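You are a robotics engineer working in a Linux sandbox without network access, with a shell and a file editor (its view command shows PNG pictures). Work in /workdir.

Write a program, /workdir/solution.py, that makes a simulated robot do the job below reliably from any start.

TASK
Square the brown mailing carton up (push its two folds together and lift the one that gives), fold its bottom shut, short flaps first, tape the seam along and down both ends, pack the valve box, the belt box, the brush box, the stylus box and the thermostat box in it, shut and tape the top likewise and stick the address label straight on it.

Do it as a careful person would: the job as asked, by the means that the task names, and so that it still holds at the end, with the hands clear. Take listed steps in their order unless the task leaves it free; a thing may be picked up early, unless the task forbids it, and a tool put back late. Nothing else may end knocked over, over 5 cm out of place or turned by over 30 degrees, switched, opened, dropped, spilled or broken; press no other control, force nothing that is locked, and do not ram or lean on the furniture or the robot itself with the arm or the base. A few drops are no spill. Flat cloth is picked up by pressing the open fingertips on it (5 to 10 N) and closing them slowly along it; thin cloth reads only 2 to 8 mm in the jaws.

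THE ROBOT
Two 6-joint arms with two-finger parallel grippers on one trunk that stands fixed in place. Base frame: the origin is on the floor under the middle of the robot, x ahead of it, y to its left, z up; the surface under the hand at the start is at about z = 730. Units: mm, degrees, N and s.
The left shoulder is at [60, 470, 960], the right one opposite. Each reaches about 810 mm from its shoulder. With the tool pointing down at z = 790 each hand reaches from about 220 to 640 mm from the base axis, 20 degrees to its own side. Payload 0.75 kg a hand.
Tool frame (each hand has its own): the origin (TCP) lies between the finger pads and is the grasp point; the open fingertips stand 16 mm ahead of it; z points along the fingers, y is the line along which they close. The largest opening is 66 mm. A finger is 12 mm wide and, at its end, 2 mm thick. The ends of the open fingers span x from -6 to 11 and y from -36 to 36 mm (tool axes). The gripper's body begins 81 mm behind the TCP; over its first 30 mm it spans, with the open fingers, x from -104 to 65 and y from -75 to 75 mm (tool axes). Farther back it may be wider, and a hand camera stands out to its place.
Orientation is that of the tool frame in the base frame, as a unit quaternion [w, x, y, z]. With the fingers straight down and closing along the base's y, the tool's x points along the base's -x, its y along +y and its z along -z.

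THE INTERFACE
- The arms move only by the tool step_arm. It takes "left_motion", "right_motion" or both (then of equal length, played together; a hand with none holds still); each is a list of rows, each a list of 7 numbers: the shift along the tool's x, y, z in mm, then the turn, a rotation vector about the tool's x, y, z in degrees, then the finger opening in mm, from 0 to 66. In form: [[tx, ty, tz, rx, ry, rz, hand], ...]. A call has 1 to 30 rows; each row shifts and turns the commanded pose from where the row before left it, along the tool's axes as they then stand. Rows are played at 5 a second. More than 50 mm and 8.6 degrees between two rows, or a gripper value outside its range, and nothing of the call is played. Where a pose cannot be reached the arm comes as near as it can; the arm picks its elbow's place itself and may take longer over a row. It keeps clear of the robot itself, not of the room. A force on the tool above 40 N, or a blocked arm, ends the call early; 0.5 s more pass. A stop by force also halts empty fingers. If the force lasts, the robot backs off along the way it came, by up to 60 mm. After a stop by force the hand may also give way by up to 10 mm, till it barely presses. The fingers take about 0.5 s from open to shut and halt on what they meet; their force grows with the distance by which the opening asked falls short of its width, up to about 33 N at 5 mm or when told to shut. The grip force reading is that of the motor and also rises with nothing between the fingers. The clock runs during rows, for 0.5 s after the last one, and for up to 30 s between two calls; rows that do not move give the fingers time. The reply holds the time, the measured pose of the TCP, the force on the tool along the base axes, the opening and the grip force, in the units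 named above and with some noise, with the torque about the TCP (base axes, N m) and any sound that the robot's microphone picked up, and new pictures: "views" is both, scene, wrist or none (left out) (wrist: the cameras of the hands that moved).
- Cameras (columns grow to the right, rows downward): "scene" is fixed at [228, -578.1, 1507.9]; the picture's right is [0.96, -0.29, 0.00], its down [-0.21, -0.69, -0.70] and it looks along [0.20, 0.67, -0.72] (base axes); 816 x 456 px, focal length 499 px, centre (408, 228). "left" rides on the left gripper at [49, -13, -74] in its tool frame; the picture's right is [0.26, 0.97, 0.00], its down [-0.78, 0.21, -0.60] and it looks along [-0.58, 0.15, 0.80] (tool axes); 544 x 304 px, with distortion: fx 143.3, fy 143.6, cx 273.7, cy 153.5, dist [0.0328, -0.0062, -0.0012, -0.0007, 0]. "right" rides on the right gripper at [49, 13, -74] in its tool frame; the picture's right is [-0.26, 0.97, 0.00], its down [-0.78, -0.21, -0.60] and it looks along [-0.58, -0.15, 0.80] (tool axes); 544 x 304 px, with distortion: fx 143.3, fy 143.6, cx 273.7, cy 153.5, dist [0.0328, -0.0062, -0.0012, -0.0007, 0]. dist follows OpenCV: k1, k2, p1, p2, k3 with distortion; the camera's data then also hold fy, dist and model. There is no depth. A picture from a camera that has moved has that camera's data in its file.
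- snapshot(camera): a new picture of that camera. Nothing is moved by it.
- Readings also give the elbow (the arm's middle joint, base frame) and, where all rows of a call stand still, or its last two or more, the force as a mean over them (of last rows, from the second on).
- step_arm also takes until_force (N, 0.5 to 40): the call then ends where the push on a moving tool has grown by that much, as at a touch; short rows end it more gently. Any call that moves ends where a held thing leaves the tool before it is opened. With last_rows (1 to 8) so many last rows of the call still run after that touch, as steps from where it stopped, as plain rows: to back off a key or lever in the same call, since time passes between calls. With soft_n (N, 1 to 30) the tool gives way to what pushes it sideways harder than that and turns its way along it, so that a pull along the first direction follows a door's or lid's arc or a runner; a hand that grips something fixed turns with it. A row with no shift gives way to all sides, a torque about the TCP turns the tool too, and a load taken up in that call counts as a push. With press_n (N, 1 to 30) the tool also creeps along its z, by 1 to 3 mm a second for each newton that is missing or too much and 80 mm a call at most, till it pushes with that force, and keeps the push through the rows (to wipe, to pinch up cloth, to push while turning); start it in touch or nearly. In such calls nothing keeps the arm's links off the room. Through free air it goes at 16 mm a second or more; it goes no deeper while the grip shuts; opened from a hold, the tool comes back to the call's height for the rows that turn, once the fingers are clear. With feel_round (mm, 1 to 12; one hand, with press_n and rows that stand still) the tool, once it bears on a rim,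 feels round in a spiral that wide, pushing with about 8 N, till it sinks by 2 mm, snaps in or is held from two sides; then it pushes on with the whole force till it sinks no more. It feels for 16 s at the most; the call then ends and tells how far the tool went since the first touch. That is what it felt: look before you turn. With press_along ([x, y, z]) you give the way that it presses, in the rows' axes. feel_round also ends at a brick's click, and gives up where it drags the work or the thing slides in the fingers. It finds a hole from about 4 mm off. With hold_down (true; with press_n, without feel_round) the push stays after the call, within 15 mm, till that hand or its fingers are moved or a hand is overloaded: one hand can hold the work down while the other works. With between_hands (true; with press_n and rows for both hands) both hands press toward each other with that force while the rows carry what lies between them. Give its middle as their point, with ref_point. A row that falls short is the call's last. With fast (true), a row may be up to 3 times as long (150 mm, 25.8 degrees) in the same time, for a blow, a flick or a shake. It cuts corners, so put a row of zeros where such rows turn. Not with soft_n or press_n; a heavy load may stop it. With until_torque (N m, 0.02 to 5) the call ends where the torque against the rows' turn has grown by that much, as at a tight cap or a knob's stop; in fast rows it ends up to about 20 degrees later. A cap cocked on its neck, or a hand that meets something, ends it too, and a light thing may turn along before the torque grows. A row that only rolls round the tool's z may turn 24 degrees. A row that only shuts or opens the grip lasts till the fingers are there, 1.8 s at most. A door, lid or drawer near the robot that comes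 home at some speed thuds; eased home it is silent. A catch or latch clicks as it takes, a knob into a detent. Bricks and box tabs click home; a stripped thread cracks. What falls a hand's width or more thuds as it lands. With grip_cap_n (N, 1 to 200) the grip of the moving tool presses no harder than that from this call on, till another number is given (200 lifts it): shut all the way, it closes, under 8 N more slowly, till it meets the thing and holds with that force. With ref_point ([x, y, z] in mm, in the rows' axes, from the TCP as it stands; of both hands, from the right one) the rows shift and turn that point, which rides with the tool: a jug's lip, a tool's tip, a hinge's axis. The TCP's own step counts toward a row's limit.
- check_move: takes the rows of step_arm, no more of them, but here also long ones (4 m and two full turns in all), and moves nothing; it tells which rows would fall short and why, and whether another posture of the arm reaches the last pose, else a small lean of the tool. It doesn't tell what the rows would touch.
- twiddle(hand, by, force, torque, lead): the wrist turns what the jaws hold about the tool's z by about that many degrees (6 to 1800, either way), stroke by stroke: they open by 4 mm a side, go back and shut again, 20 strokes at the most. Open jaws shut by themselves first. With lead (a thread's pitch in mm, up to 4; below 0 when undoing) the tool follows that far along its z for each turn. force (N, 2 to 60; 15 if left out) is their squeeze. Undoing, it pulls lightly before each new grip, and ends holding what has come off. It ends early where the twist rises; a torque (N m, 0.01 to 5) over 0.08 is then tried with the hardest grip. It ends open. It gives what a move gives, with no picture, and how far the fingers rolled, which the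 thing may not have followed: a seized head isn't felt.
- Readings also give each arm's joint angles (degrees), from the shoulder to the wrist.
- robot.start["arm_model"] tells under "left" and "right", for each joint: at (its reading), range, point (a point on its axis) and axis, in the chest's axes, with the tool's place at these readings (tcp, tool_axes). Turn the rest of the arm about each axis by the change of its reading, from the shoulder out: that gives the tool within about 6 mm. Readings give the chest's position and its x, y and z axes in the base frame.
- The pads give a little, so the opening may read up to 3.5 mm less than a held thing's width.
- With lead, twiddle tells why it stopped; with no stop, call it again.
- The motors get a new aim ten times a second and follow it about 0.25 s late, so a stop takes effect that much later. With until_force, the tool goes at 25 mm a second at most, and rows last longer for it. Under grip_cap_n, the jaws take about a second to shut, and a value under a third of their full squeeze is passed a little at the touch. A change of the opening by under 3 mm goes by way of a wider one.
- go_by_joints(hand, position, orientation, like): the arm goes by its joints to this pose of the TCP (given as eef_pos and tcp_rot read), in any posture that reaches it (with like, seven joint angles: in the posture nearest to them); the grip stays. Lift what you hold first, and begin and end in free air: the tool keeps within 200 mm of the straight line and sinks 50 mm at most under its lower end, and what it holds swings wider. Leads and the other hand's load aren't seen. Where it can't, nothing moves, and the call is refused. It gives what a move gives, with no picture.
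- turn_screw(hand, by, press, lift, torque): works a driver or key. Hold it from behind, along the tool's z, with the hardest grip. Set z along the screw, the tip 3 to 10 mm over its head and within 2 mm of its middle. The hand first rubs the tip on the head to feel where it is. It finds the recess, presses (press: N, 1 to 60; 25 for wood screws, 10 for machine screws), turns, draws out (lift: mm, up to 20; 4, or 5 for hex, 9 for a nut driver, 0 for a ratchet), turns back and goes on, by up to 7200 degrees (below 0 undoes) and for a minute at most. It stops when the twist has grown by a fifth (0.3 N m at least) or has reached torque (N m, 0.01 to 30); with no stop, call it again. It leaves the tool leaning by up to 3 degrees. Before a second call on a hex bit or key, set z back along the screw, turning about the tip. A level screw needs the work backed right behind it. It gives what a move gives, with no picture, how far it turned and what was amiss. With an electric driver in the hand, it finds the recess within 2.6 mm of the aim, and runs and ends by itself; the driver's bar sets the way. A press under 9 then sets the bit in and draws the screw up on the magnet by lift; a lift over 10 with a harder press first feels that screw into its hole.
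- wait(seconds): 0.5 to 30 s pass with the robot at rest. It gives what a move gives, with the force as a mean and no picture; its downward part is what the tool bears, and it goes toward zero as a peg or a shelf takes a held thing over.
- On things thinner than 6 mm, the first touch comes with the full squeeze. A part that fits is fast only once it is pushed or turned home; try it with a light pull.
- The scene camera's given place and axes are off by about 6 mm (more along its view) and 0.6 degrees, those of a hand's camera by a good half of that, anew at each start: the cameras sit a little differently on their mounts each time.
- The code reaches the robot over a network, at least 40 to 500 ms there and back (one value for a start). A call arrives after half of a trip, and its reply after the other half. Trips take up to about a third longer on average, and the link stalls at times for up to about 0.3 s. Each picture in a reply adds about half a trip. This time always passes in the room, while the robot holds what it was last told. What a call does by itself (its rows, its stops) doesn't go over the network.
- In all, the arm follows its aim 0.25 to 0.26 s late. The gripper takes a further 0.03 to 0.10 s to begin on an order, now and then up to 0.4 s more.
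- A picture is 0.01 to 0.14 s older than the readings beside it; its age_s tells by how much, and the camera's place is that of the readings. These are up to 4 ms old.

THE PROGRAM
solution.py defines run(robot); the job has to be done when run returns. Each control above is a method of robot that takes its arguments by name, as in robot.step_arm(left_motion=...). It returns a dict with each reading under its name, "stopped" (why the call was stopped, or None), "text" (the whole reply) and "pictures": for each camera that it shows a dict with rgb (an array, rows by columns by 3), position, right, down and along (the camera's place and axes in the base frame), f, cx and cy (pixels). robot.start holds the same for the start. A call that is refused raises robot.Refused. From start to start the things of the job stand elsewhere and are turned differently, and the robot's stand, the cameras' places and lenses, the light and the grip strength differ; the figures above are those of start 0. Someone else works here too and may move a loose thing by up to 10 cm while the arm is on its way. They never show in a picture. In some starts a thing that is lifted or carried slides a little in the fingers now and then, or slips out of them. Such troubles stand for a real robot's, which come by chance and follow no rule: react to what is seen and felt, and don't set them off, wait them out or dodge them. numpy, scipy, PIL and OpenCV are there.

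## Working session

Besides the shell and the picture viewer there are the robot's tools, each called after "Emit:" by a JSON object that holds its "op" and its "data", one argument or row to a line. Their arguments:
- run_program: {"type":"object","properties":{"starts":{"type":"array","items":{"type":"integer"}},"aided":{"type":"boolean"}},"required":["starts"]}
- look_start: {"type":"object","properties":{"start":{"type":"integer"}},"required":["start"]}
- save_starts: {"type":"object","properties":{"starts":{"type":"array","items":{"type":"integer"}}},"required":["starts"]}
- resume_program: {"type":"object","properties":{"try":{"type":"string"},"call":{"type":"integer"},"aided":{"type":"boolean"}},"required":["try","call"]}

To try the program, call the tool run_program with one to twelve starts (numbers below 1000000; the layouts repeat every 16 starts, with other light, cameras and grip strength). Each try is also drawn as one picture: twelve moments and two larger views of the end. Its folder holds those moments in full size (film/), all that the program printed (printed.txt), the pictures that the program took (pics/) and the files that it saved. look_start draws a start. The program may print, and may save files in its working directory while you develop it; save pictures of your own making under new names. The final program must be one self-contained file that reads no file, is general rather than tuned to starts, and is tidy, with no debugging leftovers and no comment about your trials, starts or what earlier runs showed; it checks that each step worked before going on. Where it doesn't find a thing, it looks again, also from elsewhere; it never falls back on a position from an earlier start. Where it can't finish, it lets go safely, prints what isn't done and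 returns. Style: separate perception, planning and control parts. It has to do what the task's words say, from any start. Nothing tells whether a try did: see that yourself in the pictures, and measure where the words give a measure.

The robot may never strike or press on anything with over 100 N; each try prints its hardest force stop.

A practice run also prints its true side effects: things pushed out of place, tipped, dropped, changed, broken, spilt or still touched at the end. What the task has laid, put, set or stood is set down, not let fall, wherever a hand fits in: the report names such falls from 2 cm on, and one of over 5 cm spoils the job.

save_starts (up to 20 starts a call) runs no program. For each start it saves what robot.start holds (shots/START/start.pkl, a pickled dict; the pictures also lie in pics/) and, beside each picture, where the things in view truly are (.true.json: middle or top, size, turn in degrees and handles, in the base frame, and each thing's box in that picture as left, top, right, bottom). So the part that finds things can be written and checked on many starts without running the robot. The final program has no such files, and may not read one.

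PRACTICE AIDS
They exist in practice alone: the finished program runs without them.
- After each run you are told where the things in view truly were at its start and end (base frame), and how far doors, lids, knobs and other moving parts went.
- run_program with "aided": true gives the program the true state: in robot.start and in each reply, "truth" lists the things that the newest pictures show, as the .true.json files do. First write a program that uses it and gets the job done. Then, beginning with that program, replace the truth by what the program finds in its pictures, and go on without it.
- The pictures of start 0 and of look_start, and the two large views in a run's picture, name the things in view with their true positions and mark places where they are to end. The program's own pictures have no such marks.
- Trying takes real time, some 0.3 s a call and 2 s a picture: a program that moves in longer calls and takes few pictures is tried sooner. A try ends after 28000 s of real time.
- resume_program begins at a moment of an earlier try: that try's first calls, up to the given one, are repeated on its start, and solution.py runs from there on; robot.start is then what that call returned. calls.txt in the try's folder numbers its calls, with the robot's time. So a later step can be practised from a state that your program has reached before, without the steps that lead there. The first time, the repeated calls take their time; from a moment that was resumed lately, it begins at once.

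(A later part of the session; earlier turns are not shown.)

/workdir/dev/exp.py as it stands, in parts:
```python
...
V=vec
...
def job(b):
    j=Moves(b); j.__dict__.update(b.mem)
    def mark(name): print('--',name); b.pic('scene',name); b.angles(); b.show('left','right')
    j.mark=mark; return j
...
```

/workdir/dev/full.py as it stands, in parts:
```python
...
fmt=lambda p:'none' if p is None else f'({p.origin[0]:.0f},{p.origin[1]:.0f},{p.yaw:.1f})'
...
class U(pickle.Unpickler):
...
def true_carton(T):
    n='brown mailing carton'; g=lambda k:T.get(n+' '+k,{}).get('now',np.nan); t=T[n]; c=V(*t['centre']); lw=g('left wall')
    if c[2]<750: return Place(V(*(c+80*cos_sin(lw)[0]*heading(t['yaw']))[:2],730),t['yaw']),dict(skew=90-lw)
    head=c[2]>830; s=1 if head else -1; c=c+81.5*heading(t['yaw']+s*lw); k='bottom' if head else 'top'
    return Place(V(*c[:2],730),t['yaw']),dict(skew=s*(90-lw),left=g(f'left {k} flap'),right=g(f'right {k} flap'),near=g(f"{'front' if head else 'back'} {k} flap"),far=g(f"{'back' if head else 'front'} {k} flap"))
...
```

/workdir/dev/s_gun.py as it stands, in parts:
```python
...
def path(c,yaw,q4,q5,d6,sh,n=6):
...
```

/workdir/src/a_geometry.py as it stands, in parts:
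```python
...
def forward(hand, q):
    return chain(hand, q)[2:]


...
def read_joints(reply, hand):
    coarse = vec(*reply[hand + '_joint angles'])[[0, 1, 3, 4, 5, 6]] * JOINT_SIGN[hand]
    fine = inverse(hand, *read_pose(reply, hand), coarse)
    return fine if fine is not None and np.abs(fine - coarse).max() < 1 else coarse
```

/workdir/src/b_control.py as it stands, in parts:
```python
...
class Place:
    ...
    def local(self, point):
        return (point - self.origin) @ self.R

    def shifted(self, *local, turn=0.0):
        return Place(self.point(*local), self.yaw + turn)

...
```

```bash
cd /workdir; cat src/d1_layout.py; cat dev/calls.py dev/gunlog.py dev/pics.py dev/sub.py last.sh; ls runs | tail -15
```

```text
# ======================================================================================
# Planning, part 1: where on the table the carton is worked on
# ======================================================================================

def ring(us, vs, z):
    """Points about 25 mm apart round a level rectangle."""
    along, across = (np.linspace(*ends, 2 + int(ends[1] - ends[0]) // 25) for ends in (us, vs))
    return np.vstack([block(along, vs, [z]), block(us, across, [z])])


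class Station:
    """What a part of the job asks of the carton's place, in the carton's frame: the points that carton and hands
    sweep, those that need the table under them, and the places that the wrists must reach."""

    def __init__(self, x, y, yaw, swept, resting, wrists):
        self.wish, self.swept, self.resting, self.wrists = Place((x, y, TABLE_Z), yaw), np.vstack(swept), resting, wrists


SQUARING = Station(380, -80, -90,
                   [ring((-215, 190), (-131, 131), 0), ring((-302, -190), (-31, 31), 18), ring((-345, -190), (-75, 75), 55),
                    ring((190, 225), (-31, 31), 5), ring((190, 309), (-50, 50), 58), ring((190, 327), (-75, 75), 90)],
                   block((-190, 190), (-85, 85), [0]), [('right', (-30, 0, 310))])
PACKING = Station(360, 55, -76,
                  [ring((-150, 140), (-90, 90), 0), ring((-200, 113), (-90, 90), 30), ring((113, 285), (-109, -43), 40),
                   ring((113, 333), (-112, 57), 65), ring((-293, 250), (-50, 50), 72), ring((-113, 113), (-152, 152), 95)],
                  block((-60, 60), (-70, 70), [0]), [('right', (99, -58, 440)), ('left', (6, 0, 400)), ('left', (-149, 175, 400))])
TAPING = Station(385, -30, -57,
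                 [ring((-125, 125), (-90, 90), 0), ring((-165, 165), (-40, 40), 65), ring((-240, 230), (-50, 50), 92)],
                 np.vstack([block((-113, 113), [0], [0]), block((-60, 60), (-80, 80), [0])]),
                 [('right', (-257, -193, 309)), ('left', (-143, 166, 410)), ('right', (262, 0, 320))])


def distance(points, place, low, high):
    """How far points lie outside a block; negative inside it."""
    beyond = np.maximum(low - place.local(points), place.local(points) - high)
    return np.linalg.norm(np.maximum(beyond, 0), axis=-1) + np.minimum(beyond.max(-1), 0)


GRIPPER = np.vstack([block((-6, 11), (-35, 0, 35), [16]), block((-15, 15), (-75, 0, 75), (-111, -81)),
                     block((-104, -60), (-21, 21), (-128, -92)), block([65], (-25, 25), (-111, -66)),
                     block((-28, 28), (-28, 28), (-140, -190, -235))])


class Room:
    """The table and what stands on it: `things` maps shapes to places, `carton` is the block that the carton fills."""

    def __init__(self, things):
        self.things, self.carton = things, None
        self.carried = {hand: np.zeros((0, 3)) for hand in SIDE}

    def blocks(self):
        things = self.things
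        return [(Place(TABLE_Z * Z, 0), (-400, -700, -100), (175, 700, 103)),       # the robot's stand
                (things[TABLE], (415, -820, -50), (700, -200, 60)),                 # the cluttered back of the table
                (things[TABLE], (490, -820, -50), (700, -390, 290)),
                (things[LABEL], (-36, -60, -120), (86, 60, 3)), (things[LABEL], (-57, -38, -20), (0, 38, 3)),
                (things[GUN], (-14, -62, -50), (153, 63, 56)), (things[GUN], (-157, -29, -50), (0, -6, 44)),
                (things[BOARD], (-100, -150, -50), (100, 150, 9)),
                *((things[shape], vec(*BOXES[name]) * (-0.5, -0.5, -1), vec(*BOXES[name]) * (0.5, 0.5, 1))
                  for name, shape in BOX_SHAPES.items() if shape in things)]

    def strain(self, station, origins, yaw):
        """For an array of origins: by how much the station lacks room, table and reach there."""
        def spread(points):
            return origins[:, None] + np.asarray(points, float) @ rz(yaw).T

        swept = spread(station.swept)
        lacks = [20 - distance(swept, *solid).min(1) for solid in self.blocks()]
        lacks.append(-self.things[TABLE].local(spread(station.resting))[..., 0].min(1))
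        lacks += [0.6 * (np.linalg.norm(spread([wrist])[:, 0] - shoulder(hand), axis=1) - 545) for hand, wrist in station.wrists]
        return np.linalg.norm(np.maximum(lacks, 0), axis=0)

    def choose(self, station):
        """The place near the wished one that suits the station best."""
        wish = best = station.wish
        for step in (24, 8, 3):
            span = np.arange(-3, 4) * step
            origins, options = best.origin + block(span, span, [0]), []
            for turned in best.yaw + span / 6:
                cost = (self.strain(station, origins, turned) ** 2 + (np.linalg.norm(origins - wish.origin, axis=1) / 10) ** 2
                        + ((turned - wish.yaw) / 1.5) ** 2)
                options.append((cost.min(), Place(origins[cost.argmin()], turned)))
            best = min(options, key=lambda option: option[0])[1]
        return best

    def shortfall(self, station, place, best):
        """By how much the place is worse than the best one."""
        here, there = (self.strain(station, p.origin[None], p.yaw)[0] for p in (place, best))
        return here - there

    def detour(self, flat, goal):
        """The place by way of which the flat carton slides to the goal with the least rubbing on other things."""
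        def cost(via):
            path = [a.toward(b, share) for a, b in ((flat, via), (via, goal)) for share in np.linspace(0.1, 1, 8)]
            points = np.array([place.origin + ring((-190, 190), (-131, 131), 4) @ place.R.T for place in path])
            rubbing = sum((np.maximum(10 - distance(points, *solid).min(1), 0) ** 2).sum() for solid in self.blocks())
            return rubbing + flat.gap(via) + via.gap(goal)

        middle = flat.toward(goal, 0.5)
        return min((Place(middle.origin + shift, flat.toward(goal, share).yaw)
                    for shift in block((0, -25, -50, 20), (0, 25, 50, 80, -25), [0]) for share in (0.5, 0.1, 1)), key=cost)

    def leeway(self, moving, **joints):
        """How near the moving arms come to anything, the other arm included, in this posture."""
        clouds = {}
        for hand, q in joints.items():
            points, _, tcp, R = chain(hand, q)
            forearm = np.linspace(points[2], points[3], 5) - 30 * Z
            clouds[hand] = np.vstack([tcp + np.vstack([GRIPPER, self.carried[hand]]) @ R.T, forearm])
        points = np.vstack([clouds[hand] for hand in moving])
        return min(points[:, 2].min() - TABLE_Z, np.linalg.norm(clouds['left'][:, None] - clouds['right'], axis=2).min() - 15,
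                   *(distance(points, *solid).min() for solid in self.blocks() + [self.carton] if solid))

    def route(self, starts, goals):
        """The legs of a swing that keeps clear: straight if that will do, else with the arms raised on the way."""
        def posture(a, b, share):
            return {**starts, **{hand: a[hand] + share * (b[hand] - a[hand]) for hand in goals}}

        def raised(joints, by):
            return {hand: np.maximum(joints[hand] - vec(0, by, 0, 0, 0, 0), JOINT_LOW + 20 * vec(0, 1, 0, 0, 0, 0)) for hand in goals}

        def spare(joints):
            """The leeway beyond what is asked, which grows with the distance from the swing's ends."""
            asked = (leeway + 0.25 * min(np.linalg.norm(forward(hand, joints[hand])[0] - forward(hand, end[hand])[0]) for hand in goals)
                     for end, leeway in ends)
            return self.leeway(goals, **joints) - min(42, *asked)

        ends, options = [(end, self.leeway(goals, **end)) for end in (starts, {**starts, **goals})], []
        for first, last in (0, 0), (12, 0), (0, 12), (15, 15), (30, 10), (10, 30), (30, 30), (45, 45):
            legs = [raised(starts, first)] * (first > 0) + [raised(goals, last)] * (last > 0) + [goals]
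            options.append((min(spare(posture(a, b, share)) for a, b in zip([starts] + legs, legs)
                                for share in np.linspace(0, 1, 3 + int(max(np.abs(b[h] - a[h]).max() for h in goals) / 8))), legs))
            if options[-1][0] >= -5:
                break
        return max(options, key=lambda option: option[0])[1]
"""calls.py RUNGLOB from to [thing]: per-call truth"""
import sys; sys.path.insert(0,'/workdir/dev')
from full import *
L=pickle.load(open(glob.glob(f'/workdir/runs/{sys.argv[1]}/log.pkl')[0],'rb')); T={}
a,b=map(int,sys.argv[2:4]); extra=sys.argv[4:]
for r in L:
    now={t['name']:t for t in r.get('truth',[])}; T.update(now)
    if a<=r['n']<=b and r.get('call') not in('snapshot','wait'):
        kw=r.get('kw',{}); o=[r['n'],''.join(k[0] for k in kw if k.endswith('motion'))+str(max([len(v) for k,v in kw.items() if k.endswith('motion')]+[0]))]
        try:
            p,f=true_carton({**T}); o+=[fmt(p)+('' if 'brown mailing carton' in now else '?'),'z%.0f'%T['brown mailing carton']['centre'][2],*[f'{v:.0f}' for v in f.values()]]
        except Exception as e: pass
        for h in SIDE:
            if h+'_motion' in kw: o+=[h[0],V(*r[h+'_eef_pos']).round().astype(int),V(*r[h+'_force']).round().astype(int),r[h+'_grip_width']]
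        for e in extra:
            o+=[(t['centre'],t['yaw']) for n,t in now.items() if e in n]
        print(*o,r.get('heard',''),r.get('stopped') or '')
import sys; sys.path.insert(0,'/workdir/dev')
from full import *
def show(run,a=0,b=9999):
    L=pickle.load(open(glob.glob(f'/workdir/runs/{run}/log.pkl')[0],'rb')); T={}
    for r in L:
        now={t['name']:t for t in r.get('truth',[])}; T.update(now)
        if a<=r['n']<=b and r.get('call')=='step_arm' and 'red tape gun' in now and 'brown mailing carton' in T:
            p,f=true_carton(T); rim=p.shifted(0,0,182 if T['brown mailing carton']['centre'][2]>830 else 103)
            t=now['red tape gun']; d=rim.R.T@(V(*t['handles'][0])-V(*t['centre'])); c=rim.local(V(*t['centre']))
            Ln=np.degrees(np.arctan2(-d[0],d[2]))-10.6; co,s=cos_sin(Ln); ro=V(c[0]+141*s-48*co,c[1]-1.5*d[1],c[2]-141*co-48*s)
            if abs(ro[1])<40 and ro[2]<90: print(r['n'],ro.round().astype(int),'lean %.0f side %.0f yaw %.0f'%(Ln,np.degrees(d[1]/np.linalg.norm(d)),t['yaw']-p.yaw),r['right_grip_width'],fmt(p),r.get('heard',''))
if __name__=='__main__': show(sys.argv[1],*map(int,sys.argv[2:]))
"""pics.py scale cols RUN:n[,n..] ... : raw pictures from logs; n may carry a crop x0,y0,x1,y1 after @"""
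import sys,glob,pickle,cv2,numpy as np
s=float(sys.argv[1]); cols=int(sys.argv[2]); ims=[]
for a in sys.argv[3:]:
    a,*crop=a.split('@'); run,ns=a.split(':'); L={r['n']:r for r in pickle.load(open(glob.glob(f'/workdir/runs/{run}/log.pkl')[0],'rb'))}
    for n in map(int,ns.split(',')):
        for c,p in L[n].get('pictures',{}).items():
            i=p['rgb'][...,::-1]
            if crop: x0,y0,x1,y1=map(int,crop[0].split(',')); i=i[y0:y1,x0:x1]
            i=cv2.resize(i,None,fx=s,fy=s,interpolation=cv2.INTER_CUBIC if s>1 else cv2.INTER_AREA); cv2.putText(i,f'{run[-7:]} {n} {c}',(2,12),0,.45,(0,255,255),1); ims.append(i)
h=max(i.shape[0] for i in ims); w=max(i.shape[1] for i in ims); ims=[np.pad(i,((0,h-i.shape[0]),(0,w-i.shape[1]),(0,0))) for i in ims]
while len(ims)%cols: ims.append(ims[0]*0)
cv2.imwrite('/workdir/viz/m.png',np.vstack([np.hstack(ims[i:i+cols]) for i in range(0,len(ims),cols)]))
def sub(p,*pairs):
    p='/workdir/src/'+p if '/' not in p else p; s=open(p).read()
    for a,b in pairs:
        assert s.count(a)==1,(p,a,s.count(a)); s=s.replace(a,b)
    open(p,'w').write(s)
#!/bin/bash
# last.sh cols scale [glob]: montage of the newest run's own pictures
rm -f /workdir/viz/m.png; d=$(ls -d /workdir/runs/* | tail -1); python3 /workdir/mont.py $1 $2 $d/${3:-v*.png} 2>/dev/null; echo $d
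060_start28
061_start0
061_start12
061_start2
061_start5
061_start7
061_start9
062_start1
062_start11
062_start12
062_start15
062_start2
062_start4
062_start7
062_start9
```

```bash
cd /workdir/runs; for s in 1 4 7 15; do echo == $s; sed -n '/STEP 3/,$p' 062_start$s/dev.txt | cut -c1-200; done; ls 062_start1 062_start1/film | head -80
```

```text
== 1
STEP 3 spread the long bottom flaps call 86 t=161
  94 -- flared l dp [-2. -4.  5.] F [-8.  1.  5.] 0.0 r dp [11. -3.  8.] F [8. 5. 4.] 0.0
  100 carton (395,54,-79.4) 1 -34 -19 0.83 133 guess (388,57,-77.1) true (388,44,-80.0) -1 0 1 -27 -32
STEP 4 fold the short bottom flaps call 100 t=187
  104 -- short l dp [3. 5. 0.] F [ 3. -8.  4.] 30.0 r dp [ 4.  6. 17.] F [ 3. 16.  8.] 29.7
  110 carton (395,51,-78.5) 2 -34 -23 0.82 168 guess (395,54,-79.4) true (384,42,-79.0) 1 95 86 -27 -32
STEP 5 fold the long bottom flaps call 110 t=218
  113 -- long l dp [27. 16. 11.] F [ 9.  0. 13.] 0.2 r dp [-11.   4.   5.] F [-2. -0. 15.] 0.0
  120 carton (370,41,-67.9) 2 55 21 0.91 187 guess (395,51,-78.5) true (366,35,-69.0) 2 94 88 53 23
STEP 6 tape the bottom call 120 t=249
  134 carton (417,-44,-56.5) 0 55 21 0.88 194 guess (414,-43,-57.0) true (414,-51,-57.0) 2 94 87 53 22
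  138 -- held bB=21 fB=53 lB=94 rB=86 fT=-1 lT=0 bW=92 lW=88 l dp [ 0.  3. -2.] F [-2.  0. 14.] 66.0 r dp [ 2. -2. -0.] F [4. 1. 1.] 0.0
  141 carton (452,-19,-66.2) 0 60 90 0.80 94 guess (417,-44,-56.5) true (448,-23,-67.0) 2 94 86 53 21
  144 see GUN (583,-380,-5.7) 0.89 74 guess (584,-379,-5.4) true (576,-386,-6.0)
  149 see GUN (580,-379,-6.0) 0.76 64 guess (583,-380,-5.7) true (576,-386,-6.0)
  160 -- (126, -50, -8, -5.5) 98 -3 -50 [0. 0. 0.] 23.3 None [ 6.8 -1.2 -5.8]
  161 -- (126, -25, -8, -5.5) 93 -1 -27 [0. 2. 0.] 23.4 None [  2.5  -3.7 -10.4]
  162 -- (126, -6, -8, -5.5) 92 0 -6 [0.  2.8 0. ] 23.4 None [  3.2  -4.5 -10.2]
  163 -- (126, 22, -8, -1) 112 1 18 [0.  2.7 0. ] 21.6 None [ 0.6  1.1 -8.6]
  164 -- (100, 20, -8, -1) 92 1 18 [0. 2. 0.] 21.6 None [ 6.3  3.  -4.7]
  165 -- (60, 12, -6, -1, 9.0) 71 -9 -7 [0.  1.3 0. ] 21.7 None [-1.  -6.5  0.8]
Trouble with "tape the bottom": the tape gun does not get round the corner
FAILED Trouble('the tape gun does not get round the corner') ['attempt:204', 'tape:153', 'tape:419', 'roll:401']
== 4
STEP 3 spread the long bottom flaps call 84 t=147
  92 -- flared l dp [-6. -6.  4.] F [-9.  4.  4.] 0.0 r dp [ 9. -2.  6.] F [6. 3. 6.] 0.0
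  98 carton NOT FOUND true (337,7,-94.0) -4 0 -0 -26 -32
  102 carton (331,9,-93.4) -5 -136 -34 0.73 116 guess (339,21,-83.0) true (337,7,-94.0) -4 0 -0 -26 -32
STEP 4 fold the short bottom flaps call 102 t=175
  106 -- short l dp [3. 1. 1.] F [  1. -10.   7.] 30.1 r dp [ 2.  9. 15.] F [ 4. 18.  8.] 29.5
  112 carton (331,7,-91.1) 2 74 -34 0.72 171 guess (331,9,-93.4) true (335,2,-94.0) -0 95 84 -26 -32
STEP 5 fold the long bottom flaps call 112 t=206
  126 carton (356,27,-87.5) -3 -23 -30 0.84 241 guess (355,26,-84.3) true (360,25,-87.0) -2 95 84 -26 -32
  129 -- long l dp [26. 12. 16.] F [ 8.  2. 22.] 0.0 r dp [-16.   7.   4.] F [-2.  3. 15.] 0.0
  136 carton (331,21,-70.1) -1 47 14 0.79 209 guess (356,27,-87.5) true (331,20,-72.0) 2 94 88 53 12
STEP 6 tape the bottom call 136 t=258
  150 carton (380,-20,-52.9) 2 36 14 0.76 189 guess (377,-22,-53.5) true (382,-24,-53.0) 2 94 86 52 11
  154 -- held bB=11 fB=90 lB=94 rB=90 lT=0 bW=92 lW=88 rW=88 l dp [2. 3. 1.] F [ 2. -3. 15.] 65.8 r dp [-0. -0. -3.] F [4. 3. 3.] 0.1
  157 carton (392,-4,-58.3) 0 90 86 0.59 89 guess (380,-20,-52.9) true (392,-7,-59.0) 2 94 90 90 11
  160 see GUN (427,-436,-4.7) 0.48 43 guess (435,-436,-5.4) true (434,-443,-5.0)
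  163 see GUN (431,-435,-4.2) 0.55 42 guess (435,-436,-5.4) true (434,-443,-5.0)
  168 see GUN (430,-435,-5.1) 0.84 76 guess (431,-435,-4.2) true (434,-443,-5.0)
  179 -- (126, -50, -8, -5.5) 95 -3 -50 [0. 0. 0.] 23.5 None [ 8.8 -1.4 -6. ]
  180 -- (126, -25, -8, -5.5) 90 -3 -26 [0.  1.5 0. ] 23.7 None [  1.8  -2.8 -10.2]
  181 -- (126, -6, -8, -5.5) 89 -0 -7 [0.  3.3 0. ] 23.7 None [  1.4  -2.9 -11. ]
  182 -- (126, 22, -8, -1) 112 2 19 [0.  3.6 0. ] 21.5 None [ 1.6 -0.6 -9.2]
  183 -- (100, 20, -8, -1) 90 3 19 [0.  2.5 0. ] 21.5 None [ 6.9  4.1 -5.8]
  184 -- (60, 12, -6, -1, 9.0) 62 -1 13 [0. 1. 0.] 22.3 None [-0.8 -5.3  8.2]
  185 -- (20, 12, -5, -1, 9.0) 19 -1 12 [0.  1.4 0. ] 22.3 None [-0.8 -4.3  7.1]
  188 -- (-30, 12, 0, -0.5, 9.0) -32 -3 7 [0.  1.8 0. ] 22.4 None [-0.7 -6.6  5.6]
  189 -- (-65, 12, 17, 0, 8.0) -67 3 12 [0.  3.8 0. ] 22.4 None [-0.8 -7.3  6.7]
  190 -- (-95, 12, 35, 0, 7.0) -100 0 11 [0. 2. 0.] 21.7 None [-0.3 -8.8  5. ]
  191 -- (-128, -10, 53, 0, 2.5) -135 7 -4 [0.  1.8 0. ] 21.7 None [ -1.1 -10.4  -2. ]
  192 -- (-126, -10, 53, 5, 2.5) -91 15 -9 [ 0.  -2.6  0. ] 21.8 None [ 1.3 15.2 -7.2]
  193 -- (-126, -30, 53, 5, 3) -88 6 -25 [  0.  -11.5   0. ] 21.8 None [ 0.6  3.4 -2.2]
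  194 -- (-126, -50, 53, 5, 3) -89 2 -43 [  0. -15.   0.] 21.8 None [-0.3  1.6 -0.3]
tape whole False
  209 carton (436,16,-44.6) 1 90 90 0.82 156 guess (380,-20,-52.9) true (441,16,-44.0) 3 115 85 52 -25
taped 0.0
STEP 7 turn the carton over call 209 t=389
Trouble with "turn the carton over": the right hand cannot reach [538. -85. 932.]
FAILED Trouble('the right hand cannot reach [538. -85. 932.]') ['attempt:204', 'turn_over:162', 'turn_over:178', 'enter:75', 'approach:52']
== 7
STEP 3 spread the long bottom flaps call 86 t=170
  94 -- flared l dp [-1. -3.  3.] F [-9.  2.  4.] 0.0 r dp [ 3. -0.  9.] F [6. 6. 3.] 0.1
  100 carton (392,40,-83.5) -2 -34 -23 0.96 159 guess (384,50,-80.1) true (386,44,-82.0) -3 0 1 -30 -32
STEP 4 fold the short bottom flaps call 100 t=199
  106 -- short l dp [ 4.  5. -0.] F [  4. -10.   6.] 29.8 r dp [ 5.  5. 18.] F [ 4. 17.  7.] 29.3
  112 carton (385,37,-81.4) 2 -34 -27 0.79 156 guess (392,40,-83.5) true (381,40,-82.0) 0 95 85 -30 -32
STEP 5 fold the long bottom flaps call 112 t=233
  115 -- long l dp [26. 14. 17.] F [ 6. -1. 18.] 0.0 r dp [-10.   2.   4.] F [-2.  2. 11.] 0.0
  122 carton (364,29,-65.1) 2 55 10 0.83 161 guess (385,37,-81.4) true (362,32,-65.0) 2 95 88 53 12
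STEP 6 tape the bottom call 122 t=265
  136 carton (418,-43,-56.5) 2 58 10 0.91 203 guess (414,-43,-57.0) true (417,-39,-55.0) 2 95 86 52 10
  141 -- held bB=10 fB=90 lB=95 rB=90 lT=0 bW=92 lW=88 rW=88 l dp [5. 4. 0.] F [ 1. -2. 16.] 65.9 r dp [-1. -0. -3.] F [4. 2. 2.] 0.0
  144 carton (434,-30,-60.0) 1 90 75 0.71 105 guess (418,-43,-56.5) true (431,-25,-60.0) 2 95 90 90 10
  147 see GUN (508,-365,8.6) 0.82 75 guess (510,-364,8.8) true (515,-360,10.0)
  152 see GUN (506,-366,8.6) 0.87 78 guess (508,-365,8.6) true (515,-360,10.0)
  163 -- (126, -50, -8, -5.5) 100 0 -48 [0. 0. 0.] 23.4 None [ 8.7 -1.5 -5. ]
  164 -- (126, -25, -8, -5.5) 99 -3 -29 [ 0. -0.  0.] 23.4 None [  2.7  -5.  -10.8]
  165 -- (126, -6, -8, -5.5) 97 0 -10 [0.  1.8 0. ] 23.4 None [  2.3  -4.  -11. ]
  166 -- (126, 22, -8, -1) 111 2 17 [0.  1.7 0. ] 21.4 None [ 0.5  1.4 -9.3]
  167 -- (100, 20, -8, -1) 90 3 21 [0.  0.4 0. ] 21.4 None [ 7.3  4.3 -4.6]
  168 -- (60, 12, -6, -1, 9.0) 64 1 17 [ 0.  -1.4  0. ] 21.7 None [-1.1 -4.7 10.8]
  169 -- (20, 12, -5, -1, 9.0) 22 1 17 [ 0. -2.  0.] 21.7 None [ 0.1 -4.6  9.7]
  172 -- (-30, 12, 0, -0.5, 9.0) -24 0 17 [ 0.  -2.7  0. ] 21.8 None [-0.6 -5.6 10.1]
  173 -- (-65, 12, 17, 0, 8.0) -57 -0 18 [ 0.  -2.9  0. ] 21.8 None [-0.8 -4.8  9.3]
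  174 -- (-95, 12, 35, 0, 7.0) -93 -5 11 [ 0.  -2.8  0. ] 22.5 None [-1.3 -7.1  5.8]
  175 -- (-128, -10, 53, 0, 2.5) -120 7 6 [0.  0.1 0. ] 22.5 None [ -0.3 -11.8   2.5]
  176 -- (-128, -10, 53, 0, 2.5) -124 3 5 [-7.  -3.9 -3. ] 22.5 None [-0.1 -6.2  2.9]
  177 -- (-128, -10, 53, 0, 2.5) -131 2 4 [-14.   -5.6  -6. ] 22.6 None [  0.5 -11.8   3.8]
  178 -- (-128, -10, 53, 0, 2.5) -138 -0 1 [-21.   -6.6  -9. ] 22.9 None [ -0.2 -11.    4.4]
  179 -- (-128, -10, 53, 0, 2.5) -151 -5 -23 [-28.   -6.4 -12. ] 21.9 None [ -1.1 -13.9  -3.1]
  180 -- (-126, -10, 53, 5, 2.5) -87 7 -25 [  0.   -3.4 -12. ] 21.9 None [ 0.2 16.4 -6.2]
  181 -- (-126, -30, 53, 5, 3) -85 3 -37 [  0.   -7.3 -12. ] 21.9 None [-1.3  3.6  0. ]
  182 -- (-126, -50, 53, 5, 3) -84 1 -58 [  0.  -9. -12.] 21.9 None [-0.4  3.3 -1.1]
tape whole False
  197 carton (509,-27,-27.6) 2 90 90 0.98 92 guess (418,-43,-56.5) true (509,-20,-26.0) 3 115 85 52 -25
taped 0.0
STEP 7 turn the carton over call 197 t=414
Trouble with "turn the carton over": the right hand cannot reach [637. -94. 932.]
FAILED Trouble('the right hand cannot reach [637. -94. 932.]') ['attempt:204', 'turn_over:162', 'turn_over:178', 'enter:75', 'approach:52']
== 15
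STEP 3 spread the long bottom flaps call 84 t=146
  92 -- flared l dp [-3. -4.  7.] F [-9.  4.  4.] 0.0 r dp [10. -3.  8.] F [6. 2. 5.] 0.1
  98 carton (351,31,-89.2) 3 -30 -15 0.81 180 guess (348,38,-88.9) true (346,31,-90.0) -2 0 1 -26 -32
STEP 4 fold the short bottom flaps call 98 t=172
  102 -- short l dp [1. 0. 1.] F [  2. -11.   6.] 29.8 r dp [-0.  7. 16.] F [ 3. 18.  7.] 29.5
  108 carton (350,26,-89.4) 3 -30 -12 0.77 193 guess (351,31,-89.2) true (344,27,-90.0) -0 94 84 -26 -32
STEP 5 fold the long bottom flaps call 108 t=202
  121 carton (343,40,-88.7) 0 41 -15 0.67 154 guess (349,39,-85.8) true (345,40,-85.0) 0 94 84 -26 -32
  124 -- long l dp [28. 12. 15.] F [10. -0. 19.] 0.0 r dp [-21.   5.   5.] F [-3. -0. 14.] 0.1
  131 carton (319,35,-73.7) -3 51 17 0.83 209 guess (343,40,-88.7) true (318,39,-74.0) -0 94 88 53 17
STEP 6 tape the bottom call 131 t=254
  144 carton (385,-40,-56.9) 0 55 25 0.82 210 guess (385,-38,-56.2) true (386,-38,-55.0) 2 94 86 52 15
  149 -- held bB=15 fB=90 lB=94 rB=90 fT=1 lT=0 bW=92 lW=88 l dp [2. 6. 0.] F [-1.  0. 15.] 66.0 r dp [-1. -1. -0.] F [2. 2. 2.] 0.1
  152 carton (406,-20,-61.2) 0 90 86 0.76 93 guess (385,-40,-56.9) true (405,-21,-61.0) 2 94 90 90 15
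  155 see GUN (356,-412,8.9) 0.86 73 guess (363,-409,9.3) true (365,-410,10.0)
  159 see GUN (361,-410,9.4) 0.88 77 guess (356,-412,8.9) true (365,-410,10.0)
  172 -- (126, -50, -8, -5.5) 102 -4 -46 [0. 0. 0.] 23.1 None [ 9.4 -1.1 -6.3]
  173 -- (126, -25, -8, -5.5) 99 -1 -23 [0.  2.1 0. ] 22.9 None [  2.3  -2.6 -10.6]
  174 -- (126, -6, -8, -5.5) 98 -1 -3 [0.  2.9 0. ] 22.9 None [  3.9  -4.  -10.1]
  175 -- (126, 22, -8, -1) 115 2 22 [0.  3.2 0. ] 21.7 None [ 0.4  2.2 -8.9]
  176 -- (100, 20, -8, -1) 101 3 23 [0. 2. 0.] 21.7 None [ 2.8  0.  -4.6]
  177 -- (60, 12, -6, -1, 9.0) 84 -14 -14 [0.  0.2 0. ] 24.0 None [ -1.1 -10.2  -2.3]
Trouble with "tape the bottom": the tape gun does not get round the corner
FAILED Trouble('the tape gun does not get round the corner') ['attempt:204', 'tape:153', 'tape:419', 'roll:401']
062_start1:
calls.txt
ck_0.pkl
ck_1.pkl
ck_2.pkl
ck_3.pkl
ck_4.pkl
ck_5.pkl
ck_6.pkl
dev.txt
film
film.png
log.pkl
o039.jpg
o044.jpg
o053.jpg
o059.jpg
o073.jpg
o086.jpg
o100.jpg
o110.jpg
o120.jpg
o134.jpg
o141.jpg
o144.jpg
o149.jpg
pics
printed.txt
solution.py
v138_sceneheld.png

062_start1/film:
00_0s.png
01_20s.png
02_42s.png
03_66s.png
04_84s.png
05_104s.png
06_127s.png
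07_160s.png
08_193s.png
09_253s.png
10_296s.png
11_340s.png
```

```bash
cd /workdir/dev; cat > rel.py <<'E'
"""rel.py RUN ck n..: measured hand poses in the true carton frame"""
import sys; sys.path.insert(0,'/workdir/dev')
from full import *
def load(run,ck):
    u=U(open(glob.glob(f'/workdir/runs/{run}/ck_{ck}.pkl')[0],'rb')); u.tap=None; return u.load()[0]
if __name__=='__main__':
  run,ck,*ns=sys.argv[1:]; job=load(run,ck); L=pickle.load(open(glob.glob(f'/workdir/runs/{run}/log.pkl')[0],'rb')); T={}
  for r in L:
    now={t['name']:t for t in r.get('truth',[])}; T.update(now)
    if str(r['n']) in ns and 'left_eef_pos' in r:
        p,f=true_carton(T); rim=p.shifted(0,0,182 if T['brown mailing carton']['centre'][2]>830 else 103)
        print(r['n'],fmt(p),{k:round(v) for k,v in f.items()},'believed',fmt(job.carton))
        for h in SIDE:
            q=read_joints(r,h)+job.body.arms[h].offset; tcp,R=forward(h,q); Rl=rim.R.T@R
            print('  ',h,'tip',rim.local(tcp+R@FINGERTIP),'z',(Rl[:,2]*100).round(),'x',(Rl[:,0]*100).round(),'F',rim.R.T@V(*r[h+'_force']),'M',(rim.R.T@V(*r[h+'_moment'])*100).round(),'q',q.round())
E
python3 rel.py 062_start1 4 102 103 104 105; python3 rel.py 062_start4 4 104 105 106 107; python3 rel.py 062_start15 4 100 101 102 103; sed -n '/STEP 4/,/STEP 6/p' ../runs/061_start0/dev.txt;  sed -n '/STEP 4/,/STEP 6/p' ../runs/062_start12/dev.txt;  sed -n '/STEP 4/,/STEP 6/p' ../runs/062_start9/dev.txt
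```

```text
102 (388,44,-80.0) {'skew': -1, 'left': 0, 'right': 1, 'near': -27, 'far': -32} believed (395,54,-79.4)
   left tip [-142.2    7.6   50.8] z [ 50.   1. -87.] x [-87.  -1. -50.] F [-0.3  0.8  4.3] M [-3.  8.  2.] q [-32.   0. 111. -28.  51.  62.]
   right tip [126.2  11.2  52.8] z [-51.  17. -84.] x [-86. -11.  49.] F [-0.4  0.9  3.7] M [-7. -5. -6.] q [ 39.  18.  87.  27.  53. 103.]
103 (386,45,-80.0) {'skew': 1, 'left': 156, 'right': 142, 'near': -27, 'far': -32} believed (395,54,-79.4)
   left tip [-89.7  13.6 -40.4] z [ 22.   2. -97.] x [-97.   0. -22.] F [7.5 1.8 5.2] M [-11.  15.  15.] q [-43.  20.  98.  -9.  52.  42.]
   right tip [ 76.7  16.6 -30.9] z [-25.  23. -94.] x [-97.  -8.  24.] F [-14.7   6.8   8.3] M [-30. -34. -37.] q [ 50.  32.  77.   3.  51. 126.]
104 (385,45,-80.0) {'skew': 1, 'left': 156, 'right': 142, 'near': -27, 'far': -32} believed (395,54,-79.4)
   left tip [-89.8  13.9 -41.3] z [ 22.   2. -97.] x [-97.   0. -22.] F [8.3 1.2 3.3] M [-3. 21. 22.] q [-43.  20.  98.  -9.  52.  42.]
   right tip [ 76.2  16.7 -30.6] z [-25.  24. -94.] x [-97.  -8.  24.] F [-14.5   4.    8.5] M [-27. -38. -38.] q [ 50.  32.  77.   3.  51. 126.]
105 (384,42,-79.0) {'skew': 1, 'left': 95, 'right': 86, 'near': -27, 'far': -32} believed (395,54,-79.4)
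   left tip [-83.2  11.6  28.3] z [ 43.  -0. -90.] x [-90.   1. -43.] F [ 6.5  4.6 -0.1] M [ 5. -2.  8.] q [-40.  11. 100. -21.  51.  50.]
   right tip [62.4 12.9 27.7] z [-42.  19. -89.] x [-91.  -8.  42.] F [-6.3  7.8 -0.3] M [ 4.  0. -5.] q [ 47.  27.  76.  17.  53. 117.]
104 (337,7,-94.0) {'skew': -4, 'left': 0, 'right': 0, 'near': -26, 'far': -32} believed (331,9,-93.4)
   left tip [-135.1   -9.6   50.3] z [ 50.  -0. -87.] x [-87.  -1. -50.] F [0.7 1.1 3.4] M [-4.  6.  1.] q [-38.   4. 107. -30.  56.  70.]
   right tip [135.   -5.6  48.3] z [-50.  18. -85.] x [-87. -11.  48.] F [-0.6  0.5  3.2] M [-0. -8. -6.] q [ 48.  -3. 116.  16.  38. 128.]
105 (337,3,-95.0) {'skew': 0, 'left': 156, 'right': 141, 'near': -26, 'far': -32} believed (331,9,-93.4)
   left tip [-85.9  -6.4 -40.3] z [ 22.   2. -97.] x [-97.  -1. -22.] F [8.9 1.9 7.3] M [-33.  25.  33.] q [-50.  21.  95. -10.  54.  50.]
   right tip [ 73.7  -3.  -33.5] z [-27.  21. -94.] x [-96.  -8.  26.] F [-18.7   2.7   7.5] M [-45. -42. -60.] q [ 58.  17. 102.  -6.  41. 154.]
106 (336,2,-95.0) {'skew': 0, 'left': 156, 'right': 141, 'near': -26, 'far': -32} believed (331,9,-93.4)
   left tip [-86.6  -5.8 -40.4] z [ 23.   2. -97.] x [-97.  -1. -23.] F [9.5 1.4 6.5] M [-33.  32.  33.] q [-50.  21.  95. -10.  54.  50.]
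   right tip [ 73.   -2.5 -33.4] z [-27.  21. -94.] x [-96.  -8.  26.] F [-17.7   2.1   8.2] M [-39. -45. -62.] q [ 58.  17. 102.  -6.  41. 154.]
107 (335,2,-94.0) {'skew': 0, 'left': 95, 'right': 84, 'near': -26, 'far': -32} believed (331,9,-93.4)
   left tip [-76.9  -7.8  29. ] z [ 42.   0. -91.] x [-91.  -0. -42.] F [ 5.3  5.1 -0.7] M [ 7. -4.  7.] q [-47.  13.  97. -22.  55.  57.]
   right tip [67.6 -6.7 25.6] z [-42.  18. -89.] x [-91. -10.  41.] F [-6.8  2.7  0. ] M [ 9.  3. -3.] q [ 55.  10. 103.   5.  40. 143.]
100 (346,31,-90.0) {'skew': -2, 'left': 0, 'right': 1, 'near': -26, 'far': -32} believed (351,31,-89.2)
   left tip [-133.1    1.8   50.9] z [ 50.   1. -86.] x [-86.  -1. -50.] F [-1.2  0.9  3.3] M [-5. 10. -1.] q [-35.   2. 110. -30.  54.  70.]
   right tip [135.1   4.1  50.8] z [-50.  16. -85.] x [-86. -11.  49.] F [-0.6  0.6  2.7] M [-8. -9. -3.] q [ 45.   4. 107.  21.  42. 119.]
101 (346,30,-90.0) {'skew': -1, 'left': 156, 'right': 141, 'near': -26, 'far': -32} believed (351,31,-89.2)
   left tip [-80.4   5.  -40.9] z [ 23.   1. -97.] x [-97.   1. -23.] F [11.6  3.   6.5] M [-25.  32.  28.] q [-47.  20.  98. -11.  52.  49.]
   right tip [ 79.4   6.  -31.7] z [-27.  22. -94.] x [-96.  -7.  26.] F [-18.8   5.2   5.5] M [-35. -40. -58.] q [ 56.  22.  94.  -2.  44. 145.]
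102 (345,28,-91.0) {'skew': -1, 'left': 156, 'right': 141, 'near': -26, 'far': -32} believed (351,31,-89.2)
   left tip [-81.7   3.8 -41.1] z [ 23.   2. -97.] x [-97.  -1. -23.] F [10.6  2.6  6.1] M [-23.  36.  28.] q [-47.  20.  98. -11.  52.  49.]
   right tip [ 78.4   7.8 -31.6] z [-27.  21. -94.] x [-96.  -9.  26.] F [-17.5   2.1   7. ] M [-35. -37. -58.] q [ 56.  22.  94.  -2.  44. 145.]
103 (344,27,-90.0) {'skew': 0, 'left': 94, 'right': 84, 'near': -26, 'far': -32} believed (351,31,-89.2)
   left tip [-76.    3.1  29. ] z [ 42.  -0. -91.] x [-91.  -1. -42.] F [ 5.1  3.7 -1.9] M [11.  2.  5.] q [-44.  11.  99. -23.  54.  57.]
   right tip [68.6  4.4 28.5] z [-42.  18. -89.] x [-91. -10.  41.] F [-7.   4.2 -1. ] M [ 6.  7. -8.] q [ 53.  15.  94.   9.  44. 135.]
STEP 4 fold the short bottom flaps call 97 t=184
  101 -- short l dp [ 4.  7. -1.] F [ 1. -6.  7.] 29.8 r dp [4. 2. 9.] F [ 2.  8. 11.] 29.7
  107 carton (363,58,-91.2) 0 -27 -8 0.86 238 guess (361,55,-89.4) true (362,57,-90.0) -0 95 86 -25 -31
STEP 5 fold the long bottom flaps call 107 t=215
  121 carton (363,58,-80.1) 3 -30 -4 0.82 234 guess (360,55,-82.2) true (361,57,-80.0) 2 95 86 -25 -31
  124 -- long l dp [20. 10. 10.] F [ 8. -2. 13.] 0.0 r dp [-9.  1.  5.] F [ 1.  1. 15.] 0.0
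  131 carton (359,63,-70.6) 1 25 51 0.75 244 guess (363,58,-80.1) true (359,63,-71.0) 1 95 88 53 53
STEP 6 tape the bottom call 131 t=272
STEP 4 fold the short bottom flaps call 99 t=189
  104 -- short l dp [0. 3. 1.] F [  0. -11.   5.] 29.9 r dp [ 1.  8. 15.] F [ 5. 20.  7.] 29.5
  110 carton (340,56,-94.7) 2 -27 -27 0.90 263 guess (341,56,-94.8) true (343,53,-95.0) -0 94 85 -24 -32
STEP 5 fold the long bottom flaps call 110 t=221
  123 carton (343,63,-91.0) -1 -27 -15 0.90 264 guess (347,63,-88.8) true (345,63,-91.0) -2 94 84 -24 -32
  126 -- long l dp [12.  7.  8.] F [ 2.  2. 18.] 0.0 r dp [-17.   8.   5.] F [ 0.  7. 12.] 0.2
  133 carton (346,67,-74.2) 3 55 55 0.87 268 guess (343,63,-91.0) true (349,68,-74.0) 0 94 87 53 53
STEP 6 tape the bottom call 133 t=277
STEP 4 fold the short bottom flaps call 99 t=171
  103 -- short l dp [ 3.  1. -1.] F [  2. -10.   4.] 30.1 r dp [ 2.  6. 13.] F [ 3. 18.  7.] 29.6
  109 carton (332,35,-89.7) 2 33 -34 0.86 228 guess (333,36,-89.2) true (329,35,-88.0) -0 94 85 -19 -37
STEP 5 fold the long bottom flaps call 109 t=200
  112 -- long l dp [14.  3. 10.] F [ 2.  2. 19.] 0.1 r dp [-17.   9.   6.] F [-2.  5. 14.] 0.0
  119 carton (339,37,-74.8) -2 51 51 0.86 250 guess (332,35,-89.7) true (337,43,-74.0) 1 94 88 53 53
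STEP 6 tape the bottom call 119 t=230
```

```bash
cd /workdir/dev; sed -n '/STEP 14/,/STEP 18/p' ../runs/061_start0/dev.txt | grep -v -- '-- (' ;  sed -n '/STEP 14/,$p' ../runs/062_start12/dev.txt | grep -v -- '-- ('; grep -n "STEP 1[5-7]" ../runs/062_start12/dev.txt
```

```text
STEP 14 look call 342 t=650
  346 carton (373,55,-84.4) 1 -52 -37 0.82 198 guess (370,54,-84.7) true (371,53,-85.0) -2 -0 -0 -48 -50
STEP 15 fold the short top flaps call 346 t=654
  360 carton (361,64,-83.9) 0 -52 -33 0.84 193 guess (363,64,-82.2) true (360,64,-85.0) -2 -0 -0 -48 -50
  365 -- short l dp [ 5. -2.  4.] F [-2. -1.  5.] 29.6 r dp [ 4. -1.  7.] F [ 1.  7. 10.] 29.8
  371 carton (361,63,-84.4) -2 -52 -41 0.80 208 guess (361,64,-83.9) true (360,65,-85.0) -2 79 87 -48 -50
STEP 16 fold the long top flaps call 371 t=709
  376 -- long l dp [-1. -2.  4.] F [-3.  0. 26.] 0.2 r dp [-8.  5.  5.] F [-5. -4. 14.] 0.0
  380 -- long l dp [8. 1. 9.] F [-1.  1. 20.] 0.2 r dp [-8.  4.  5.] F [-1. -4. 15.] 0.0
  387 carton (361,65,-84.3) -1 51 55 0.86 289 guess (361,63,-84.4) true (361,64,-84.0) -2 89 89 53 53
STEP 17 tape the top call 387 t=758
  400 carton (381,-45,-58.6) -3 55 51 0.92 289 guess (385,-38,-56.2) true (381,-43,-59.0) -2 89 89 53 53
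  405 -- held rB=90 bT=90 fT=90 lT=90 rT=90 bW=92 lW=88 rW=88 l dp [-3.  2. -0.] F [ 2. -5. 15.] 65.2 r dp [1. 0. 0.] F [3. 0. 1.] 0.1
  408 see GUN (443,-428,-12.9) 0.80 74 guess (438,-429,-13.7) true (445,-429,-13.0)
  411 see GUN (443,-428,-13.3) 0.84 72 guess (443,-428,-12.9) true (445,-429,-13.0)
tape whole False
  453 carton (382,-45,-58.3) -3 142 90 0.95 291 guess (381,-45,-58.6) true (380,-43,-59.0) -2 90 90 90 90
STEP 18 stick the label on call 457 t=899
STEP 14 look call 332 t=639
  336 carton (345,59,-92.2) 0 -52 -52 0.84 225 guess (348,59,-91.5) true (350,59,-92.0) -2 0 0 -52 -55
STEP 15 fold the short top flaps call 336 t=642
  351 carton (342,76,-90.2) 1 -52 -52 0.85 234 guess (347,74,-88.8) true (347,75,-91.0) -2 0 0 -52 -55
  356 -- short l dp [ 4. -3.  4.] F [-2. -2.  6.] 29.9 r dp [ 4.  5. 12.] F [ 4. 16.  3.] 29.4
  362 carton (341,76,-90.3) 0 -52 -49 0.79 226 guess (342,76,-90.2) true (346,74,-91.0) -2 79 86 -52 -55
STEP 16 fold the long top flaps call 362 t=702
  367 -- long l dp [-4. -3.  4.] F [-4.  1. 29.] 0.0 r dp [-10.   5.   4.] F [-3. -2. 12.] 0.2
  371 -- long l dp [36.  3. 33.] F [14. -4. 31.] 0.0 r dp [-14.   6.   4.] F [-5. -2. 14.] 0.2
  378 carton (319,72,-83.4) 0 51 6 0.78 204 guess (341,76,-90.3) true (324,72,-84.0) -1 86 88 52 6
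STEP 17 tape the top call 378 t=751
  392 carton (383,-41,-56.4) 0 55 6 0.90 268 guess (383,-36,-55.8) true (387,-41,-57.0) -1 86 88 51 6
  397 -- held rB=90 bT=88 fT=3 lT=90 rT=90 bW=91 lW=89 rW=89 l dp [2. 3. 3.] F [-2.  2. 22.] 65.9 r dp [-0.  2.  2.] F [3. 2. 2.] 0.1
  400 carton (386,-42,-57.0) 1 90 26 0.71 110 guess (383,-41,-56.4) true (387,-41,-57.0) -1 90 90 88 3
  403 see GUN (354,-450,-3.9) 0.54 53 guess (343,-446,-3.5) true (361,-451,-4.0)
  408 see GUN (352,-450,-4.4) 0.80 77 guess (354,-450,-3.9) true (361,-451,-4.0)
Trouble with "tape the top": the tape gun does not get round the corner
FAILED Trouble('the tape gun does not get round the corner') ['attempt:204', 'tape:153', 'tape:419', 'roll:401']
75:STEP 15 fold the short top flaps call 336 t=642
79:STEP 16 fold the long top flaps call 362 t=702
83:STEP 17 tape the top call 378 t=751
```

```bash
cd /workdir/dev; cat ../runs/062_start2/dev.txt; cat ../runs/062_start11/dev.txt; sed -n '/STEP 6/,$p' ../runs/062_start9/dev.txt
```

```text
STEP 0 find the things call 0 t=0
STEP 1 square the carton up call 35 t=57
  39 see FLAT (315,-96,-93.2) 0.92 216 guess (316,-95,-93.3) true (322,-96,-93.0)
  45 see FLAT (316,-98,-93.0) 0.89 128 guess (315,-96,-93.1) true (322,-96,-93.0)
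Trouble with "square the carton up": stopped in row 9 (right hand): the force on the tool passed its limit at 42 N (the readings are from after the stop); the commanded pose is now the measured one
FAILED Trouble('stopped in row 9 (right hand): the force on the tool passed its limit at 42 N (the readings are from after the stop); the commanded pose is now the measured one') ['attempt:204', 'square:110', 'square_up:129', 'move:187', 'play:171']
STEP 0 find the things call 0 t=0
STEP 1 square the carton up call 35 t=56
  39 see FLAT (395,-66,-123.3) 0.95 200 guess (395,-67,-123.4) true (392,-66,-123.0)
  44 see FLAT (396,-66,-123.1) 0.96 101 guess (395,-66,-123.3) true (392,-66,-123.0)
  53 see FLAT (373,-77,-92.1) 0.94 211 guess (367,-82,-91.0) true (373,-77,-92.0)
  59 see FLAT (373,-78,-91.6) 0.92 133 guess (373,-77,-92.0) true (373,-77,-92.0)
  60 -- touch l dp [-0.  4.  1.] F [-7.  7.  6.] 59.6 r dp [-0.  0. -1.] F [-3. -2.  3.] 60.2
  61 -- lift l dp [2. 3. 1.] F [ 3. 11. 10.] 60.0 r dp [-1. 10.  1.] F [  3. -16.  -6.] 59.9
  64 -- up l dp [4. 9. 2.] F [-2. 10.  8.] 60.0 r dp [ 4. -9.  5.] F [-13. -20.  16.] 61.1
  67 -- bent l dp [1. 1. 6.] F [ 0. -1. -2.] 60.0 r dp [ 1. -3.  1.] F [-5. -9.  6.] 60.2
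  73 carton (380,42,-91.6) -2 0.88 183 guess (376,33,-92.0) true (380,41,-91.0) -1
STEP 2 stand it on its top flaps call 73 t=120
  85 carton NOT FOUND true (392,80,-69.0) 12
  89 carton NOT FOUND true (392,80,-69.0) 12
  93 carton NOT FOUND true (392,80,-69.0) 12
Trouble with "stand it on its top flaps": the carton is not to be seen as it should be
FAILED Trouble('the carton is not to be seen as it should be') ['attempt:204', 'stand:116', 'see_carton:67']
STEP 6 tape the bottom call 119 t=230
  132 carton (380,-32,-54.7) -1 40 66 0.84 260 guess (380,-30,-54.8) true (380,-29,-52.0) 2 94 88 53 52
  137 -- held bB=90 fB=90 lB=94 rB=90 lT=0 bW=92 lW=88 rW=88 l dp [-4.  4.  1.] F [-0. -3. 14.] 65.6 r dp [ 1.  0. -0.] F [4. 2. 2.] 0.0
  140 carton (381,-32,-55.5) -1 71 75 0.78 104 guess (380,-32,-54.7) true (382,-27,-52.0) 2 94 90 90 90
  143 see GUN (403,-416,8.4) 0.76 75 guess (408,-414,9.2) true (415,-410,10.0)
  147 see GUN (405,-415,8.3) 0.84 81 guess (403,-416,8.4) true (415,-410,10.0)
  159 -- (126, -50, -8, -5.5) 100 -1 -48 [0. 0. 0.] 23.7 None [ 6.3 -2.3 -2.2]
  160 -- (126, -25, -8, -5.5) 98 -3 -27 [0.  0.7 0. ] 23.7 None [  2.9  -2.6 -11.9]
  161 -- (126, -6, -8, -5.5) 96 -1 -8 [0.  2.4 0. ] 23.6 None [  2.6  -3.  -10.7]
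  162 -- (126, 22, -8, -1) 116 3 19 [0.  3.1 0. ] 21.9 None [ 0.3 -0.1 -9.2]
  163 -- (100, 20, -8, -1) 97 6 24 [0.  1.5 0. ] 21.9 None [ 5.7  4.2 -3.1]
  164 -- (60, 12, -6, -1, 9.0) 62 -17 -17 [ 0.  -2.2  0. ] 21.6 None [-3.2 -5.1 -3.1]
Trouble with "tape the bottom": the tape gun does not get round the corner
FAILED Trouble('the tape gun does not get round the corner') ['attempt:204', 'tape:153', 'tape:419', 'roll:401']
```

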